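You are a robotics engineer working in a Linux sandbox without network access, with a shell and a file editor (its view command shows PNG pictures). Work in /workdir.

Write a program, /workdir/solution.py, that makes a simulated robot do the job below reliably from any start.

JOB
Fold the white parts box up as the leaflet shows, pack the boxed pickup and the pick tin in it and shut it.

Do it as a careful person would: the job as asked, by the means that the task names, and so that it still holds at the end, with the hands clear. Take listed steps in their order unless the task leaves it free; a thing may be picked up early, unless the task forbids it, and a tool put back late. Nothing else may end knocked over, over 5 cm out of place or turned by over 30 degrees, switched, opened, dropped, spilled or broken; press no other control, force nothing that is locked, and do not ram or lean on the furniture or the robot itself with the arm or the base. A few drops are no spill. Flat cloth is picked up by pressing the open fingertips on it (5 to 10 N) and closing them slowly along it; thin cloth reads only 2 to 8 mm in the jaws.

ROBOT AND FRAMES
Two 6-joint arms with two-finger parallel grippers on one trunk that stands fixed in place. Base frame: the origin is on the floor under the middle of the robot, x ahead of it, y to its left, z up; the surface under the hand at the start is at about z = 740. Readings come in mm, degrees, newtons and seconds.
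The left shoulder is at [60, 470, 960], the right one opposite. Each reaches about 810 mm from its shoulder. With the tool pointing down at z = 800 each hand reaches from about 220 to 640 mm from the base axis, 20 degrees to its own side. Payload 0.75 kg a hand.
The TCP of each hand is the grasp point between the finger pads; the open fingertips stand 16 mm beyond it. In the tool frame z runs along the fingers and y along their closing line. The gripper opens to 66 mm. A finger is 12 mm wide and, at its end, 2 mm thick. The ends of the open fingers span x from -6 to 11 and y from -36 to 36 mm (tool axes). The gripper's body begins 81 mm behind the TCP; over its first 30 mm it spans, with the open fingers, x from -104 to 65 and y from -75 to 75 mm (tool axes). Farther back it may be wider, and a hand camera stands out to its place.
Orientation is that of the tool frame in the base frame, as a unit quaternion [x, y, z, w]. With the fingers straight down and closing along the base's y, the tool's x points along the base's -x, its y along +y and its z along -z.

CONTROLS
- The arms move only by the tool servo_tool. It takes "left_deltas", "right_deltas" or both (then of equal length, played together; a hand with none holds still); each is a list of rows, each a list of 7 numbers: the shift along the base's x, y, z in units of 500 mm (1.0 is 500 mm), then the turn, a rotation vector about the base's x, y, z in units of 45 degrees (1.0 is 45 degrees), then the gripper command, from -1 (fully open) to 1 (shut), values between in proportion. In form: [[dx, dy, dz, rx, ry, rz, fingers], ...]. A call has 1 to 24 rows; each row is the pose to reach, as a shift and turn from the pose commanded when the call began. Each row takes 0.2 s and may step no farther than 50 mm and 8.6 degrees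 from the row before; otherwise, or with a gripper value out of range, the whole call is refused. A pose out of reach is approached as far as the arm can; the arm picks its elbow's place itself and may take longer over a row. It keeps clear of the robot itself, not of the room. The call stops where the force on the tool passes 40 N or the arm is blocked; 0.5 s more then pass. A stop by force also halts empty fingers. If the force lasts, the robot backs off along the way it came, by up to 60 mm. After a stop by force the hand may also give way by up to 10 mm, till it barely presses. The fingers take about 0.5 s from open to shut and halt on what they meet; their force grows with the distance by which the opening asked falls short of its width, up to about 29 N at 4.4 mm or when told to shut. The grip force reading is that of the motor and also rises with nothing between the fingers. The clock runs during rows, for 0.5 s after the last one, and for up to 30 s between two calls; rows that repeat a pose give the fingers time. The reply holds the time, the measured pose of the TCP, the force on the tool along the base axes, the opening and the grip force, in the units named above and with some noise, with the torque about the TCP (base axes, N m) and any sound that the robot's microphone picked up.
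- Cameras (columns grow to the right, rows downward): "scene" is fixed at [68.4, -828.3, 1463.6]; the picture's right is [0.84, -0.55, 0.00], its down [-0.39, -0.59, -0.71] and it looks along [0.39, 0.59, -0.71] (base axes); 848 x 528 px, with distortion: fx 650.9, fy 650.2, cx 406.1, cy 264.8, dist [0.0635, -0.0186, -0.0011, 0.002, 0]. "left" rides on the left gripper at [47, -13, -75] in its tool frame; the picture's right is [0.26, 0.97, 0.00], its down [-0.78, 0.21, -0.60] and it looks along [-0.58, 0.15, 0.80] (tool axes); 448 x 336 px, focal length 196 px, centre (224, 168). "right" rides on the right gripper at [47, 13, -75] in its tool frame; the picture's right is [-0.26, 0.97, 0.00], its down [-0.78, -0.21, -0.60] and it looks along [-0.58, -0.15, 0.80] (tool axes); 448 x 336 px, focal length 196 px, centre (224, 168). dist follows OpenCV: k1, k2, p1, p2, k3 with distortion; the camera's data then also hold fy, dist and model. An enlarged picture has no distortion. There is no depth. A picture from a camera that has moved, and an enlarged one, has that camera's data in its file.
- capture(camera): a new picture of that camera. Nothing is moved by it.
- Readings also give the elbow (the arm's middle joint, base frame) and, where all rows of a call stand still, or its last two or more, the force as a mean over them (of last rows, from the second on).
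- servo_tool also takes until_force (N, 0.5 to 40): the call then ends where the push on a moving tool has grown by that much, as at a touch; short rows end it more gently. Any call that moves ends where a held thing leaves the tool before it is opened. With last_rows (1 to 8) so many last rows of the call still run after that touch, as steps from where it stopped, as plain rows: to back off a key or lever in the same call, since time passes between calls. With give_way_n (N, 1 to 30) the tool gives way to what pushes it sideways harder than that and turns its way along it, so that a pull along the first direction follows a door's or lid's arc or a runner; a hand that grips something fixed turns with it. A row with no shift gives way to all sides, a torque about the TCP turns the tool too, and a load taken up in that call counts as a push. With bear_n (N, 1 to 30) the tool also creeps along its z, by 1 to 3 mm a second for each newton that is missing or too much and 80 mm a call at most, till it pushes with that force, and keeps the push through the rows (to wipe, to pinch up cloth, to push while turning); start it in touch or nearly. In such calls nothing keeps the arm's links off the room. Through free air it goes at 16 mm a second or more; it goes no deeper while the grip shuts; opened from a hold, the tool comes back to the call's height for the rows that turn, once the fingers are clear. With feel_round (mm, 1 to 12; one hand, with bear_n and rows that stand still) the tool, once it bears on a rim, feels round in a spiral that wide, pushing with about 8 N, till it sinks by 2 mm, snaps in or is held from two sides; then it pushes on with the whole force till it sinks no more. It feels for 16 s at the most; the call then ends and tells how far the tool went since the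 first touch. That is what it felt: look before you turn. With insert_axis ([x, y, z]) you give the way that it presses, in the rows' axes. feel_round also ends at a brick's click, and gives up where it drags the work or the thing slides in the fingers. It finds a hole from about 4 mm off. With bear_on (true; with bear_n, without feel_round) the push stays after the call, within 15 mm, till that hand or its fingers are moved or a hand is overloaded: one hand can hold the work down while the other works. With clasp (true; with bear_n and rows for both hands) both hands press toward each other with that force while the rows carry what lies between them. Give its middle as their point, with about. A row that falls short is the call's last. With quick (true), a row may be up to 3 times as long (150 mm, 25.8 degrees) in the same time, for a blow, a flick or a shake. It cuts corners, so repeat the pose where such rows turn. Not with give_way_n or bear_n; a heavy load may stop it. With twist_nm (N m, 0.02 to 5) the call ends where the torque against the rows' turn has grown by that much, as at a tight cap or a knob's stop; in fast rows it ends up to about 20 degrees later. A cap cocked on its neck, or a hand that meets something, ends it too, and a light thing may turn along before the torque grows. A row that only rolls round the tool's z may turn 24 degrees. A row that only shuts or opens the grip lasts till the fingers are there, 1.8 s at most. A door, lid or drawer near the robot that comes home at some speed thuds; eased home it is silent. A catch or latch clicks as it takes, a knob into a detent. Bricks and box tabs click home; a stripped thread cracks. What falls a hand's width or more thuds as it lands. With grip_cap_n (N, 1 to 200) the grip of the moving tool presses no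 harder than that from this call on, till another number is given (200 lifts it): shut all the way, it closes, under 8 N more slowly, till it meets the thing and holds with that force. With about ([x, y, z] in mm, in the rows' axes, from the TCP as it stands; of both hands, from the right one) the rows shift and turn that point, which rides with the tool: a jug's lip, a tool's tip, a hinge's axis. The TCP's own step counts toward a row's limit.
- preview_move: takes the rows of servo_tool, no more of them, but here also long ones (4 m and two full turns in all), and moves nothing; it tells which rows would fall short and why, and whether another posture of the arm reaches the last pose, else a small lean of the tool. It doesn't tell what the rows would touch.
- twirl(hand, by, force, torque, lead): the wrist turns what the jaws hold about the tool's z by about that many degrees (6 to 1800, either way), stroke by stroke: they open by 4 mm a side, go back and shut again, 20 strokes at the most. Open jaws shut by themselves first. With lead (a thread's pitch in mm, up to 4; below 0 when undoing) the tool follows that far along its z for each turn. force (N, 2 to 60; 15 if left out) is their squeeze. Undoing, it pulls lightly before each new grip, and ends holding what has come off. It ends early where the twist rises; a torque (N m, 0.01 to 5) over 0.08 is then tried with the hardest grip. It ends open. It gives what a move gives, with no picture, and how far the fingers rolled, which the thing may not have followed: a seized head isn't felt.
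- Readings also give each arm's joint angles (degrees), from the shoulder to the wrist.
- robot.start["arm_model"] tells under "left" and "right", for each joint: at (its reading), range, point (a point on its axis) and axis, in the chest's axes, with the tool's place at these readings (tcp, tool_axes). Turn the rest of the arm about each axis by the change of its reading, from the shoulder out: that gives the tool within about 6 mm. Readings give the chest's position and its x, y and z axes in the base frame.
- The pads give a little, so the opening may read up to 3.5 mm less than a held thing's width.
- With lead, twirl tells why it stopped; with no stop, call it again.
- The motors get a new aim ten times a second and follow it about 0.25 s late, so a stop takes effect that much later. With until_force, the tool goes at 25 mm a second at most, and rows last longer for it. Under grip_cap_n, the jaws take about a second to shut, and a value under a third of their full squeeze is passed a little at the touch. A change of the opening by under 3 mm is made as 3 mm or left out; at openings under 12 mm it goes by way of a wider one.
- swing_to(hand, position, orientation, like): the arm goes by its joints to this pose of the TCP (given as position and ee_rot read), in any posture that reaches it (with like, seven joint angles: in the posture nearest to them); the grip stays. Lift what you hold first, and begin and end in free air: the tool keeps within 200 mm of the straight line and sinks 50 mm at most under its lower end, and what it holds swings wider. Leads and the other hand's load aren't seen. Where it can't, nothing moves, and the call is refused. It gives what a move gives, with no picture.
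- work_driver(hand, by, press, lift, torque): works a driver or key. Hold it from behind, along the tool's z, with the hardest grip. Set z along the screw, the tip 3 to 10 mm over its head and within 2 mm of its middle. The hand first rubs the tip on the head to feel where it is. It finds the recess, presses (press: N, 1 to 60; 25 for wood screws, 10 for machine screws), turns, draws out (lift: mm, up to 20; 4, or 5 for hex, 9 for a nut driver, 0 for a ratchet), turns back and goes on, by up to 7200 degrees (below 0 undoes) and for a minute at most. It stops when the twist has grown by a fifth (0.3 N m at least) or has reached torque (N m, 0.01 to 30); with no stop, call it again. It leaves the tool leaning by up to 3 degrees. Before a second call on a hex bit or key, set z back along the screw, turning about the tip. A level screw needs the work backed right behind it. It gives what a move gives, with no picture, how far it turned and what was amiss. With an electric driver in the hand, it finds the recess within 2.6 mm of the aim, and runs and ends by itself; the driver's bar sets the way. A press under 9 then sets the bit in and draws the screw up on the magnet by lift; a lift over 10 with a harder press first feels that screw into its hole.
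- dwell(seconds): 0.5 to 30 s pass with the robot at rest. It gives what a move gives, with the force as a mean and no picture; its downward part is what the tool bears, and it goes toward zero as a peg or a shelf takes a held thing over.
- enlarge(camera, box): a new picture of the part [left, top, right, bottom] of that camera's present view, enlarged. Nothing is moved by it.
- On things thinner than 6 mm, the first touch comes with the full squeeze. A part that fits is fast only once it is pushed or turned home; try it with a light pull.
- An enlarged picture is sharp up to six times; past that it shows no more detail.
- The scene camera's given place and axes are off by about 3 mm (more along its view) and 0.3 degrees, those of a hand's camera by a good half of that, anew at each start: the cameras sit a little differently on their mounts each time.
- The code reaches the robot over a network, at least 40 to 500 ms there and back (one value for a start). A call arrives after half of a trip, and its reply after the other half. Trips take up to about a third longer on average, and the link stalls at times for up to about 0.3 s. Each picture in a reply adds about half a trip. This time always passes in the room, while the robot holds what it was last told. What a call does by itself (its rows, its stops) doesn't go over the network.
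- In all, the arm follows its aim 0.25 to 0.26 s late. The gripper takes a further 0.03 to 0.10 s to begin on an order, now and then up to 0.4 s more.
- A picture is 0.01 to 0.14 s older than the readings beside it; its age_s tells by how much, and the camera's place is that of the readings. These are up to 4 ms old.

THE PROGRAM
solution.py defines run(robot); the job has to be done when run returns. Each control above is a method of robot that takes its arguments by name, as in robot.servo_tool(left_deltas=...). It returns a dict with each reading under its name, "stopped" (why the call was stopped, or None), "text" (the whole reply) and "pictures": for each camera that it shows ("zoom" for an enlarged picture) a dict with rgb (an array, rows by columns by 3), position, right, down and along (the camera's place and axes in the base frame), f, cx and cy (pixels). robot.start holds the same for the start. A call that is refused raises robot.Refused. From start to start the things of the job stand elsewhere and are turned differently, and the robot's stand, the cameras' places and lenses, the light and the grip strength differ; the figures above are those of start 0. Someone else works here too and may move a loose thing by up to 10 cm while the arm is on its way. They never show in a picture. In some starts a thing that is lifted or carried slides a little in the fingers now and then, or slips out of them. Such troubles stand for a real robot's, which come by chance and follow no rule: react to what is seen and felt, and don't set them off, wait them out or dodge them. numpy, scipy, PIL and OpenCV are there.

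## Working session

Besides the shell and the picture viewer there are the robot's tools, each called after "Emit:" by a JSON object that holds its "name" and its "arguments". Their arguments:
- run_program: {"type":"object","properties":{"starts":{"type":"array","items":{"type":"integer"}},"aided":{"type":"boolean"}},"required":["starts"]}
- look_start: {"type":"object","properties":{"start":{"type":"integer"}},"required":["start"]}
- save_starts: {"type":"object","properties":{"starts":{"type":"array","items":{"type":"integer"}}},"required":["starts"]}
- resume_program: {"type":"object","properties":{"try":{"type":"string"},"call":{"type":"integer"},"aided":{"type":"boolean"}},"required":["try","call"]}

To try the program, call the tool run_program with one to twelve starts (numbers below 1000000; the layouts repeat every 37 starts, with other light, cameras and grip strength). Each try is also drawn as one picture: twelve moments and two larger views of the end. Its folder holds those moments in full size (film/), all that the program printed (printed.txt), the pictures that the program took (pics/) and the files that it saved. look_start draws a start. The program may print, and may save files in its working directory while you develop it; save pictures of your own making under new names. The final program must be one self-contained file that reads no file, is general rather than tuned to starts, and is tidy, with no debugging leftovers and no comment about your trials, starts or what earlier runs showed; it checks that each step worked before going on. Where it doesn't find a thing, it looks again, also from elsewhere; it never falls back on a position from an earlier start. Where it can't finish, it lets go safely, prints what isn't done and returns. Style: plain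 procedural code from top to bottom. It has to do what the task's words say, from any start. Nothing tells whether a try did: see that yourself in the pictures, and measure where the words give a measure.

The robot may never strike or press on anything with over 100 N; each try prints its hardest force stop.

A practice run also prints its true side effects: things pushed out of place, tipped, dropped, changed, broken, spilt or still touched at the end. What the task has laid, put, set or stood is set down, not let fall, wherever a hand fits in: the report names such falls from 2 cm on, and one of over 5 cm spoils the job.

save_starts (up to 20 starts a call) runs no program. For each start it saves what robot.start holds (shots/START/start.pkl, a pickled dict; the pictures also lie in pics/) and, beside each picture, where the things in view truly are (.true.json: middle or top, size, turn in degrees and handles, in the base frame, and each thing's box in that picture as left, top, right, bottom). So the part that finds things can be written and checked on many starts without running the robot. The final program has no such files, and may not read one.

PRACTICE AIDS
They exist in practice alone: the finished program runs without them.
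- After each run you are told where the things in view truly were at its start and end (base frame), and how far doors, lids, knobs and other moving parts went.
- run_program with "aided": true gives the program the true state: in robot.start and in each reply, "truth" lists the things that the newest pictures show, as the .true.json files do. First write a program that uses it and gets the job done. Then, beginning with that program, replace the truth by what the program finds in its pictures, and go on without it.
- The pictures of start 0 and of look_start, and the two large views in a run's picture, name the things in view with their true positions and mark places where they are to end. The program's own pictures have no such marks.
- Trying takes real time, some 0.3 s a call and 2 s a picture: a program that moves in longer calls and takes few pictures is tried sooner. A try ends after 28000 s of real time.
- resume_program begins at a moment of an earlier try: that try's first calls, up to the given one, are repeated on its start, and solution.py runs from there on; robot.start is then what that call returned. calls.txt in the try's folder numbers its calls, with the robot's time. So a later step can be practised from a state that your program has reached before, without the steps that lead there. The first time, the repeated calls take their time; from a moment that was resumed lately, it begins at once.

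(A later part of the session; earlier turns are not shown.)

```bash
cd /workdir; cat src/e_fold.py src/dev.py src/t_exp.py; cat dev/mk.sh dev/last.sh dev/sheet.py
```

```text
# ---------------------------------------------------------------- folding with one hand
# One fingertip presses on the card inside a crease. The other takes the panel by its cut edge,
# and the hand rolls about the first. Card springs back to about 0.6 of a fold, so it takes a
# few bites, and the last one folds the panel far over.

PINCHES = {     # crease: a point on it, the way out from it, the panel's width
    'far side': ((86.5, -15), (1, 0), 51.7), 'near side': ((-86.5, -15), (-1, 0), 51.7),
    'far wing': ((82.5, -222), (1, 0), 44.), 'near wing': ((-82.5, -222), (-1, 0), 44.),
    'flap': ((0, -287), (0, -1), 44.7), 'top': ((0, 132.5), (0, 1), 56.8)}
ROLL = 42.


def bite(hand, crease, fold, overfold):
    """Take a panel that stands at the angle fold and roll it up; if it stands high, press it to overfold."""
    hinge, out, width = PINCHES[crease]
    out = np.r_[out, 0.]
    axis = np.cross(out, UP)
    reach = width * cos(fold) + HALF_CARD * sin(fold)
    inset = np.clip(FULL - 5 - reach, 5, 22 if fold > 10 else 8)
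    anchor = np.r_[hinge, 2 * HALF_CARD] - inset * out
    depth = max(0, width * sin(fold) - 3)
    gap = min(FULL, inset + reach + 5)

    def span(roll):
        """The opening at which the edge stays where it was taken, and the panel's angle to the jaws."""
        lead = np.degrees(np.arcsin(min(.95, (depth + inset * sin(roll)) / width)))
        return width * cos(lead) + inset * cos(roll), lead

    def pose(option, roll, gap):
        finger, lean = option
        R = turn(roll * axis) @ turn(lean * out) @ np.array([np.cross(finger * out, UP), -finger * out, -UP]).T
        return anchor, R, tip_of(gap, finger) + [6 * finger * np.sign(lean), 0, 0], gap

    def steps(option, stages, force, squeeze=0):
        plan = []
        for roll, gap in stages:
            plan.append(step_at(hand, *pose(option, roll, gap)[:3], max(0, gap - squeeze), -force * UP))
        return plan

    options = [(abs(lean) / 3, (finger, lean)) for finger in (1, -1) for lean in range(-30, 31, 10)]
    option = choose(hand, options, lambda option: [pose(option, 0, gap), pose(option, ROLL, span(ROLL)[0])])
    tilt = -2.2
    touch_down(hand, *pose(option, tilt, gap), 14)
    rep('press', hand, pose(option, 0, gap)[2])  # DEV
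    play({hand: steps(option, [(tilt, span(0)[0])] * 2, 14, 6)}, grip_cap_n=12)
    slack = np.clip(opening(hand) - span(0)[0], -8, 8)
    log(f'  gripped {opening(hand)} expected {span(0)[0]:.1f}')  # DEV
    play({hand: steps(option, [(roll, span(roll)[0] + slack) for roll in np.linspace(3, ROLL, 9)], 14, 5)})
    rep(f'rolled {span(ROLL)[0] + slack:.1f} lead {span(ROLL)[1]:.0f}', hand, pose(option, 0, opening(hand))[2])  # DEV
    if span(ROLL)[1] > 45:
        last = inset * sin(overfold) / sin(overfold - ROLL) + 3
        for _ in range(6):
            before = opening(hand)
            target = max(last, before - 12)
            play({hand: steps(option, [(ROLL, (before + target) / 2), (ROLL, target)], 12)})
            rep(f'  close {target:.1f}', hand, pose(option, 0, opening(hand))[2])  # DEV
            if target == last or opening(hand) > before - 3:
                break
    before = opening(hand)
    plan = steps(option, [(ROLL, gap) for gap in np.linspace(before, FULL, 2 + int((FULL - before) / 7))[1:]], 6)
    _, R, tip, _ = pose(option, ROLL, FULL)
    plan = line(hand, anchor + 3 * UP, R, tip, FULL, after=plan + plan[-1:])
    play({hand: line(hand, anchor - 45 * R[:, 2] + 45 * UP, R, tip, FULL, pace=20, after=plan)}, grip_cap_n=200)


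def fold_up(hand, crease, goal, overfold):
    """Bite after bite, till the panel rests at the goal's angle or higher."""
    for _ in range(7):
        if angle(crease) >= goal:
            return
        bite(hand, crease, angle(crease), overfold)
        if not look(photo(hand), 6, {crease: (0, 110)}):
            park(hand)
            look_from_above(15, {crease: (0, 110)})
    raise Failed(f'the {crease} does not stay up')


def drag(hand, spot, goal):
    """Press both fingertips on a spot of the blank and slide it toward a place (x, y, turn)."""
    point, start = np.r_[spot, 2 * HALF_CARD], MEAN[PLACE].copy()
    spin = turn(0, 0, goal[2] - start[2])
    end = (np.r_[goal[:2] - start[:2], 0] + turn(0, 0, goal[2]) @ point) @ turn(0, 0, start[2])
    options = [(abs(lean) / 4, turn(0, 0, yaw) @ turn(0, lean, 0) @ DOWN)
               for yaw in range(-180, 180, 20) for lean in (0, -15, 15, -30, 30)]
    R = choose(hand, options, lambda R: [(point, R, tip_of(), FULL), (end, spin @ R, tip_of(), FULL)])
    touch_down(hand, point, R, tip_of(), FULL, 10)
    plan = line(hand, end, spin @ R, tip_of(), FULL, push=-10 * UP + 4 * unit(end - point + 1e-6), pace=8)
    plan = line(hand, end, spin @ R, tip_of(), FULL, push=-10 * UP, after=plan)
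    play({hand: plan})
    rep('dragged', hand)  # DEV
    play({hand: line(hand, end + 80 * UP, spin @ R, tip_of(), FULL, pace=20, after=line(hand, end + 2 * UP, spin @ R, tip_of(), FULL))})
    MEAN[PLACE] = goal


import pickle, time
from PIL import Image
np.set_printoptions(precision=1,suppress=True,linewidth=220)
DEV=dict(truth={},n=0,fresh=set())
def log(*a):
    with open('log.txt','a') as f: print(*a,file=f)
TRUE={'left side':'far side','right side':'near side','left front ear':'far front ear','right front ear':'near front ear','left back ear':'far back ear','right back ear':'near back ear','front wall':'front','wall top':'top','inner wall':'inner','back wall':'back','lid':'lid','left lid wing':'far wing','right lid wing':'near wing','lid flap':'flap'}
SHORT=dict(zip(TRUE.values(),'Sf Sn Eff Efn Ebf Ebn F T I B L Wf Wn P'.split()))
def note(r):
    DEV['calls']=DEV.get('calls',0)+1
    if 'truth' in r: DEV['fresh']=set()
    for t in r.get('truth',[]):
        k=t['name'].replace('white parts box ',''); k=TRUE.get(k,k); DEV['truth'][k]=t; DEV['fresh'].add(k)
    if r.get('stopped'): log('   STOP',r['stopped'][:200])
    if 'left_position' in r:
        for l in r['text'].split('\n'):
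            if l.strip() and not l.startswith(('left_','right_','time','chest','left joints','right joints','stop','truth')): log('   >>',l[:250])
def truth():
    T=DEV['truth']
    if 'white parts box' not in T: return ''
    b=T['white parts box']
    return ' '.join(f"{v}={T[k]['now']:.0f}" for k,v in SHORT.items() if k in DEV['fresh'] and abs(T[k]['now'])>0.5)+(f" box={b['centre'][0]:.0f},{b['centre'][1]:.0f},{b['centre'][2]:.0f},{(b['yaw']%360)-180:.0f} t{b['tilt']}" if 'white parts box' in DEV['fresh'] else '')
def belief():
    sd=np.sqrt(np.diag(COVARIANCE))
    return ' '.join(f"{v}={angle(k):.0f}"+(f"~{sd[FOLD[k]]:.0f}" if sd[FOLD[k]]>1.5 else '') for k,v in SHORT.items() if abs(angle(k))>1)+f" box={MEAN[0]:.1f},{MEAN[1]:.1f},{MEAN[2]:.1f}"
def rep(tag,hand,tip=None):
    tip=tip_of() if tip is None else tip
    p,R=tool_in_box(hand,tip); o,ax=box_pose(); p0,R0=forward(hand,ARMS[hand]['q'])[:2]; r=NOW['reply']
    log(f"{tag} {hand[0]} #{DEV.get('calls')} tip={p} miss={p-(p0+R0@tip-o)@ax} rot={turn_of(R@R0.T@ax)} F={np.array(r[hand+'_wrist_force'])@ax} w={opening(hand)}/{r[hand+'_grip_force']} |",truth())
def keep(name,im):
    DEV['n']+=1; Image.fromarray(im).save(f"s{DEV['n']:03d}_{name}.png")
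def show_fit(c,x,shown,good):
    k=2 if c['rgb'].shape[1]<500 else 1; im=cv2.resize(np.ascontiguousarray(c['rgb']),None,fx=k,fy=k,interpolation=cv2.INTER_CUBIC)
    if len(shown):
        eye,R,fr=view_of(c,x); at=pixels(c,(edge_points(eye,fr)[0][shown]-eye)@R)
        for p,g in zip(at,good): cv2.circle(im,tuple(int(v) for v in np.round((p+.5)*k-.5)),1,(0,255,0) if g else (255,0,0),-1)
    keep(c['camera'],im); old=MEAN.copy(); MEAN[:]=x
    log(f"  look{DEV['n']} {c['camera'][0]} {good.sum()}/{len(shown)} {belief()} || {truth()}"); MEAN[:]=old
    pickle.dump((dict((k,v) for k,v in c.items() if k not in('grey','free')),old,COVARIANCE.copy(),NOW['mount'],dict(DEV['truth'])),open(f"p{DEV['n']:03d}.pkl",'wb'))
def snap(name,at=(0,0,0),half=150):
    o,ax=box_pose(); c=photo('scene',o+ax@np.array(at,float),half); keep(name,c['rgb']); return c
def from_truth():
    note(NOW['robot'].start); DEV['calls']=0; b=DEV['truth']['white parts box']; MEAN[:3]=b['centre'][0],b['centre'][1],b['yaw']%360-180
import os
def checkpoint(name):
    pickle.dump((MEAN.copy(),COVARIANCE.copy(),ARMS,{k:v for k,v in NOW.items() if k!='robot'},DEV),open(f'cp_{name}.pkl','wb')); log(f"CHECKPOINT {name} call {DEV['calls']}")
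def restore(robot,run,name):
    m,c,a,n,d=pickle.load(open(f'/workdir/runs/{run}/cp_{name}.pkl','rb')); MEAN[:]=m; COVARIANCE[:]=c; ARMS.update(a); NOW.update(n,robot=robot); DEV.update(d)
def felt(hand,tip):
    q=joints(hand); qc=inverse(hand,*ARMS[hand]['command'])+MEAN[ERRORS[hand][:6]]; sag,fr=sag_and_friction(hand,q,ARMS[hand]['torque'])
    lead=qc+sag+ARMS[hand]['sag']-q-fr*ARMS[hand]['way']; p,R,ax,pts=forward(hand,q); J=np.cross(ax,p+R@tip-pts)/1000
    w=1/(STIFFNESS*(fr+.08)); return np.linalg.lstsq(J*w[:,None],lead*STIFFNESS*w,rcond=None)[0]@box_pose()[1]
def run(robot):
    start_up(robot); from_truth(); park(*HANDS)
    look_from_above(); calibrate('left'); park('left'); calibrate('right'); checkpoint('cal')
    for spot,goal in (((0,-20),(400,-90,-10)),((0,-310),(380,-100,0))):
        drag('right',spot,np.array(goal,float)); park('right'); look_from_above(20)
    checkpoint('placed')
    fold_up('right','near side',70,148); fold_up('right','far side',70,148); park('right'); look_from_above(3); checkpoint('sides')
cd /workdir
cat src/[a-s]_*.py src/dev.py ${1:-src/t_exp.py} > solution.py
python3 -c "import ast;ast.parse(open('solution.py').read())"
ls -d /workdir/runs/* | sort -V | tail -${1:-1}
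import sys,glob
from PIL import Image, ImageDraw
def sheet(files,cols,w,out='/tmp/m0.png'):
    ims=[Image.open(f).convert('RGB') for f in files]
    ims=[i.resize((w,int(i.height*w/i.width)),Image.LANCZOS) for i in ims]
    h=max(i.height for i in ims); rows=(len(ims)+cols-1)//cols
    im=Image.new('RGB',(w*cols,h*rows))
    for k,(i,f) in enumerate(zip(ims,files)):
        ImageDraw.Draw(i).text((4,4),f.split('/')[-1],fill=(255,255,0)); im.paste(i,((k%cols)*w,(k//cols)*h))
    im.save(out)
if __name__=='__main__': sheet(sys.argv[3:],int(sys.argv[1]),int(sys.argv[2]))
```

View /workdir/start0/pics/000_scene.png

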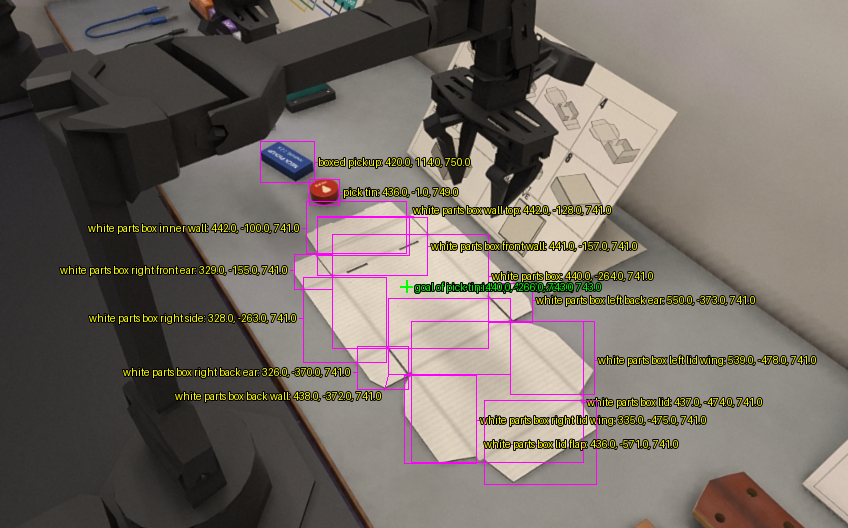

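```bash
cd /workdir; ls pics runs; cat shots/12/pics/000_scene.true.json | head -c 3500; echo; tail -60 runs/017_start12/log.txt
```

```text
pics:

runs:
002_start4
003_start3
004_start15
005_start12
006_start12
007_start1
008_start12
009_start12
010_start4
011_start12
011_start4
012_start12
013_start12
014_start12
015_start12
016_start12
017_start12
{"time_s": 0.0, "things": [{"name": "white parts box", "centre": [425.0, -79.0, 741.0], "size": [173.0, 163.0, 3.0], "yaw": -175.0, "tilt": 0, "foot_top_z": [740.0, 743.0], "box": [381, 224, 469, 332]}, {"name": "boxed pickup", "centre": [501.0, 188.0, 750.0], "size": [95.0, 45.0, 21.0], "yaw": -14.0, "tilt": 0, "foot_top_z": [740.0, 761.0], "box": [251, 197, 295, 260]}, {"name": "white parts box inside", "top": [425.0, -81.0, 743.0], "size": [146.0, 126.0], "yaw": -175.0}, {"name": "pick tin", "centre": [392.0, 169.0, 749.0], "size": [50.0, 50.0, 19.0], "yaw": -171.0, "tilt": 0, "foot_top_z": [740.0, 759.0], "box": [266, 279, 299, 310]}, {"name": "white parts box right side", "centre": [313.0, -88.0, 741.0], "moves": "turns", "axis": [-0.08, 1.0, 0.0], "pivot": [338.0, -86.0, 741.0], "now": -0.0, "shut_open": [90.0, 0.0], "box": [390, 329, 490, 363]}, {"name": "white parts box right back ear", "centre": [321.0, -194.0, 741.0], "handles": [[327.0, -216.0, 741.0]], "moves": "turns", "axis": [-1.0, -0.08, 0.0], "pivot": [318.0, -166.0, 741.0], "now": 0.0, "shut_open": [90.0, 0.0], "box": [488, 337, 510, 354]}, {"name": "white parts box back wall", "centre": [433.0, -186.0, 741.0], "moves": "turns", "axis": [-1.0, -0.08, 0.0], "pivot": [431.0, -160.0, 741.0], "now": -0.0, "shut_open": [90.0, 0.0], "box": [497, 220, 514, 274]}, {"name": "white parts box right front ear", "centre": [304.0, 20.0, 741.0], "handles": [[307.0, 43.0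, 741.0]], "moves": "turns", "axis": [1.0, 0.08, 0.0], "pivot": [306.0, -10.0, 741.0], "now": -0.0, "shut_open": [90.0, 0.0], "box": [354, 334, 392, 363]}, {"name": "white parts box front wall", "centre": [416.0, 28.0, 741.0], "moves": "turns", "axis": [1.0, 0.08, 0.0], "pivot": [418.0, 3.0, 741.0], "now": -0.0, "shut_open": [90.0, 0.0], "box": [350, 228, 389, 334]}, {"name": "white parts box right lid wing", "centre": [340.0, -299.0, 741.0], "handles": [[325.0, -312.0, 741.0]], "moves": "turns", "axis": [-0.08, 1.0, 0.0], "pivot": [359.0, -294.0, 741.0], "now": 0.0, "shut_open": [90.0, 0.0], "box": [563, 313, 609, 342]}, {"name": "white parts box inner wall", "centre": [412.0, 85.0, 741.0], "handles": [[410.0, 102.0, 741.0]], "moves": "turns", "axis": [1.0, 0.08, 0.0], "pivot": [414.0, 60.0, 741.0], "now": -0.0, "shut_open": [90.0, 0.0], "box": [317, 233, 353, 333]}, {"name": "white parts box wall top", "centre": [414.0, 57.0, 741.0], "moves": "turns", "axis": [1.0, 0.08, 0.0], "pivot": [414.0, 53.0, 741.0], "now": -0.0, "shut_open": [90.0, 0.0], "box": [347, 233, 357, 333]}, {"name": "white parts box lid", "centre": [441.0, -287.0, 741.0], "moves": "turns", "axis": [-1.0, -0.08, 0.0], "pivot": [435.0, -211.0, 741.0], "now": 0.0, "shut_open": [90.0, 0.0], "box": [509, 215, 613, 317]}, {"name": "white parts box left side", "centre": [536.0, -70.0, 741.0], "moves": "turns", "axis": [0.08, -1.0, 0.0], "pivot": [511.0, -72.0, 741.0], "now": 0.0, "shut_open": [90.0, 0.0], "box": [381, 193, 474, 229]}, {"name": "white parts box left back ear", "centre": [545.0, -176.0, 741.0], "handles": [[536.0, -199.0, 741.0]], "moves": "turns", "axis": [-1.0, -0.08, 0.0], "pivot": [543.0, -148.0, 741.0], "now": 0.0, "shut_open": [90.0, 0.0], "box": [474, 192, 511, 219]}, {"name": "green power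 lead", "centre": [390.0, 421.0, 743.0], "corners": [[347.0, 449.0, 742.0], [343.0, 399.0, 742.0], [460.0, 388.0, 745.0], [460.0, 452.0, 745.0]], "top_z": 745.0, "box": [105, 305, 148, 330]}]}
  choose left margin 24 cost 4.2 #55
  look6 l 230/235  box=426.6,-82.5,4.4 ||  box=425,-79,741,5 t0
  choose right margin 25 cost 2.0 #18
  look7 r 202/204  box=426.7,-82.5,4.4 ||  box=425,-79,741,5 t0
  choose right margin 25 cost 0.3 #4
  look8 r 149/151  box=427.9,-81.6,4.5 ||  box=425,-79,741,5 t0
  choose right margin 25 cost 2.4 #20
  look9 r 204/207  box=427.6,-81.8,4.4 ||  box=425,-79,741,5 t0
  choose right margin 24 cost 11.2 #78
  look10 r 146/156  box=427.3,-82.2,4.5 ||  box=425,-79,741,5 t0
  choose right margin 25 cost 8.2 #17
  look11 r 183/187  box=427.4,-82.1,4.5 ||  box=425,-79,741,5 t0
CHECKPOINT cal call 23
  choose right margin 25 cost 0.0 #0
dragged r #28 tip=[-32.1 -25.8   3.7] miss=[ 0.8 -0.8  0.7] rot=[-0.1  0.2 -0.8] F=[1.6 1.3 8.2] w=66.0/0.0 |  box=402,-88,741,3 t0
  look12 s 45/498  box=380.7,-99.6,-9.6 ||  box=402,-87,741,3 t0
  choose right margin 25 cost 3.8 #21
dragged r #37 tip=[  36.  -316.8    2.9] miss=[ 0.1  1.8 -0.1] rot=[ 0.4 -0.3 -0.3] F=[-0.  -0.5 13.9] w=66.0/0.1 |  box=410,-92,742,8 t0
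  look13 s 81/521  box=396.4,-96.7,-1.2 ||  box=410,-93,742,8 t0
CHECKPOINT placed call 40
  choose right margin 23 cost 0.0 #10
press r #43 tip=[-78.7 -15.9   4.1] miss=[-0.2 -0.9  1.1] rot=[ 0.1  0.5 -0.4] F=[ 0.7  0.7 19.5] w=66.0/0.2 |  box=410,-93,741,7 t0
  gripped 55.8 expected 59.7
rolled 53.5 lead 6 r #45 tip=[-79.  -17.6   4.3] miss=[ 1.9 -2.6 -0.9] rot=[-1.1 -1.7  0.7] F=[-7.7 -8.2 24.8] w=46.9/0.0 |  box=408,-93,741,8 t0
  look14 r 55/141 Sn=80~37 box=382.0,-96.6,0.3 || Ebn=1 box=414,-90,742,7 t0
  look15 s 520/521 Sn=-5~37 box=416.1,-93.6,7.0 || Ebn=1 box=414,-90,742,7 t0
  choose right margin 25 cost 3.3 #9
press r #52 tip=[-78.3 -16.3   3.6] miss=[ 0.2 -1.3  0.6] rot=[0.  0.1 0. ] F=[ 3.9  3.2 12.2] w=66.0/1.3 | Ebn=1 box=413,-90,741,7 t0
  gripped 59.8 expected 59.7
rolled 57.5 lead 6 r #54 tip=[-79.4 -17.8   4.2] miss=[ 0.2 -2.8  0.2] rot=[-1.2 -1.4  1.4] F=[-10.3  -7.4  24.1] w=54.4/9.1 | Sn=50 Ebn=1 box=412,-91,741,7 t0
  look16 r 164/165 Sn=22~37 box=420.4,-94.1,6.8 || Sn=21 Ebn=1 box=416,-89,741,7 t0
  choose right margin 24 cost 3.3 #2
press r #60 tip=[-75.7 -15.5   3.2] miss=[-1.6 -0.5  0.2] rot=[-0.4  0.2  0.1] F=[ 2.5  2.7 12.2] w=66.0/0.4 | Sn=21 Ebn=1 box=414,-89,741,7 t0
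  gripped 59.5 expected 61.5
   STOP stopped in row 10 (right hand): the held thing left the tool; the commanded pose is now the measured one
rolled 52.8 lead 28 r #62 tip=[-76.7 -16.2   4. ] miss=[0. 0. 0.] rot=[-0. -0. -0.] F=[3.  0.9 5.8] w=47.3/0.1 | Sn=58 Ebn=1 box=427,-88,741,6 t0
  look17 r 144/145 Sn=34~37 box=437.0,-90.3,5.0 || Sn=35 Ebn=1 box=434,-85,741,5 t0
  choose right margin 20 cost 6.7 #8
press r #68 tip=[-70.1 -17.4   3.3] miss=[-0.7 -2.4  0.3] rot=[-0.   0.2  0.1] F=[ 4.3  4.4 12.3] w=66.0/1.7 | Sn=35 Ebn=1 box=434,-86,741,5 t0
  gripped 57.1 expected 62.0
rolled 43.9 lead 46 r #70 tip=[-67.4 -13.8   4. ] miss=[ 4.3  1.2 -1.1] rot=[ 0.4 -1.3  0.1] F=[-10.6  -9.1  26.3] w=37.7/0.1 | Sn=99 Ebn=1 box=436,-81,741,5 t0
  close 25.7 r #71 tip=[-65.8 -11.5   3.8] miss=[ 4.8  3.5 -0.3] rot=[ 1.  -1.  -0.1] F=[-8.8 -7.3 24.7] w=22.4/0.0 | Sn=117 Ebn=1 box=438,-79,741,4 t0
  close 12.4 r #72 tip=[-65.7 -10.6   4. ] miss=[3.8 4.4 0.9] rot=[ 1.1 -0.8 -0. ] F=[-10.5  -9.5  26.5] w=12.2/0.0 | Sn=131 box=438,-78,741,4 t0
  look18 r 121/141 Sn=69~37 box=446.6,-80.6,3.7 || Sf=1 Sn=67 box=444,-73,742,4 t0
  choose right margin 15 cost 6.7 #1
press r #78 tip=[-64.7 -15.5   2.8] miss=[-0.2 -0.5 -0.2] rot=[-0.1 -0.2  0.6] F=[ 5.6  6.4 12.8] w=47.6/2.1 | Sf=1 Sn=67 box=442,-74,741,4 t0
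  gripped 42.2 expected 47.1
rolled 27.6 lead 72 r #80 tip=[-67.7 -18.6   3.2] miss=[-0.5 -3.6 -2.2] rot=[-1.2 -1.8  1.6] F=[-10.1  -6.5  23.7] w=20.4/0.1 | Sf=1 Sn=126 box=439,-76,741,4 t0
  close 15.1 r #81 tip=[-64.2 -16.    3.2] miss=[ 0.1 -1.   0.4] rot=[-1.3 -1.6  1.4] F=[-10.5  -7.2  25.1] w=15.6/4.2 | Sf=1 Sn=137 Efn=-4 Ebn=-4 box=443,-73,741,4 t0
  look19 r 120/140 Sn=12~37 box=452.2,-76.1,3.7 || Sf=1 Sn=73 Efn=-1 Ebn=-1 box=448,-72,741,4 t0
  choose right margin 21 cost 6.7 #1
press r #86 tip=[-77.6 -16.3   2.9] miss=[-1.2 -1.3 -0.1] rot=[-0.1  0.4  0.2] F=[ 4.4  4.2 12.2] w=66.0/0.1 | Sf=1 Sn=73 Efn=-1 Ebn=-1 box=447,-72,741,4 t0
  gripped 55.8 expected 61.2
rolled 51.7 lead 16 r #88 tip=[-80.5 -18.9   3.7] miss=[-1.2 -3.9 -2. ] rot=[-1.5 -1.6  0.8] F=[-8.9 -6.3 22.2] w=43.9/0.1 | Sn=83 Efn=-1 Ebn=-1 box=444,-73,741,4 t0
  look20 r 117/136 Sn=6~37 box=457.4,-72.7,3.2 || Sn=73 Efn=-1 Ebn=-1 box=454,-69,742,3 t0
  choose right margin 20 cost 6.7 #1
press r #93 tip=[-81.4 -17.7   2.9] miss=[-2.9 -2.7 -0.1] rot=[-0.6  0.7  0.7] F=[ 4.1  3.  11. ] w=66.0/0.1 | Sn=73 Efn=-1 Ebn=-1 box=452,-70,741,4 t0
  gripped 55.4 expected 59.7
rolled 52.8 lead 8 r #95 tip=[-83.4 -20.2   3.7] miss=[-2.6 -5.2 -1.3] rot=[-2.6 -1.4  1.5] F=[-9.9 -6.3 22.4] w=46.9/0.0 | Sn=76 Efn=-1 Ebn=-1 box=449,-71,741,4 t0
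  look21 r 117/136 Sn=5~37 box=461.0,-71.1,2.7 || Sn=73 Efn=-1 Ebn=-1 box=457,-67,741,3 t0
```

```bash
cd /workdir; ls runs/017_start12 | head -80; ls shots/12/pics; ls /tmp/*.png | head -30; grep -l leaflet -r runs/002_start4 2>/dev/null | head
```

```text
calls.txt
cp_cal.pkl
cp_placed.pkl
film
film.png
log.txt
p001.pkl
p002.pkl
p003.pkl
p004.pkl
p005.pkl
p006.pkl
p007.pkl
p008.pkl
p009.pkl
p010.pkl
p011.pkl
p012.pkl
p013.pkl
p014.pkl
p015.pkl
p016.pkl
p017.pkl
p018.pkl
p019.pkl
p020.pkl
p021.pkl
pics
printed.txt
s001_scene.png
s002_left.png
s003_left.png
s004_left.png
s005_left.png
s006_left.png
s007_right.png
s008_right.png
s009_right.png
s010_right.png
s011_right.png
s012_scene.png
s013_scene.png
s014_right.png
s015_scene.png
s016_right.png
s017_right.png
s018_right.png
s019_right.png
s020_right.png
s021_right.png
solution.py
000_left.json
000_left.png
000_left.true.json
000_right.json
000_right.png
000_right.true.json
000_scene.json
000_scene.png
000_scene.true.json
/tmp/f00.png
/tmp/f01.png
/tmp/f02.png
/tmp/f03.png
/tmp/f04.png
/tmp/f05.png
/tmp/f06.png
/tmp/f07.png
/tmp/f08.png
/tmp/f09.png
/tmp/f10.png
/tmp/f11.png
/tmp/f12.png
/tmp/f13.png
/tmp/f14.png
/tmp/f15.png
/tmp/f16.png
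/tmp/f17.png
/tmp/f18.png
/tmp/f19.png
/tmp/f20.png
/tmp/f21.png
/tmp/f22.png
/tmp/f23.png
/tmp/f24.png
/tmp/f25.png
/tmp/f26.png
/tmp/m0.png
/tmp/m1.png
```

View /workdir/shots/12/pics/000_scene.png

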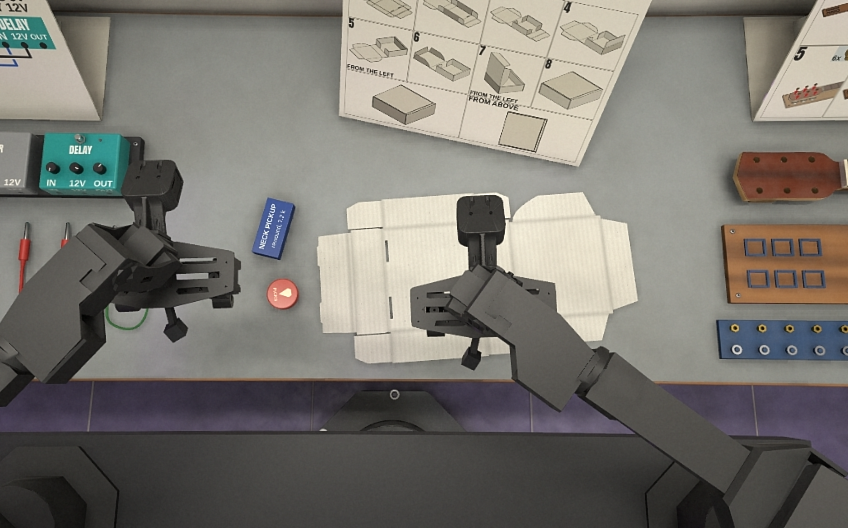

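```bash
cd /workdir; d=runs/017_start12; python3 dev/sheet.py 2 800 $d/s016*.png $d/s018*.png $d/s019*.png $d/s015*.png
```

```text
(no output)
```

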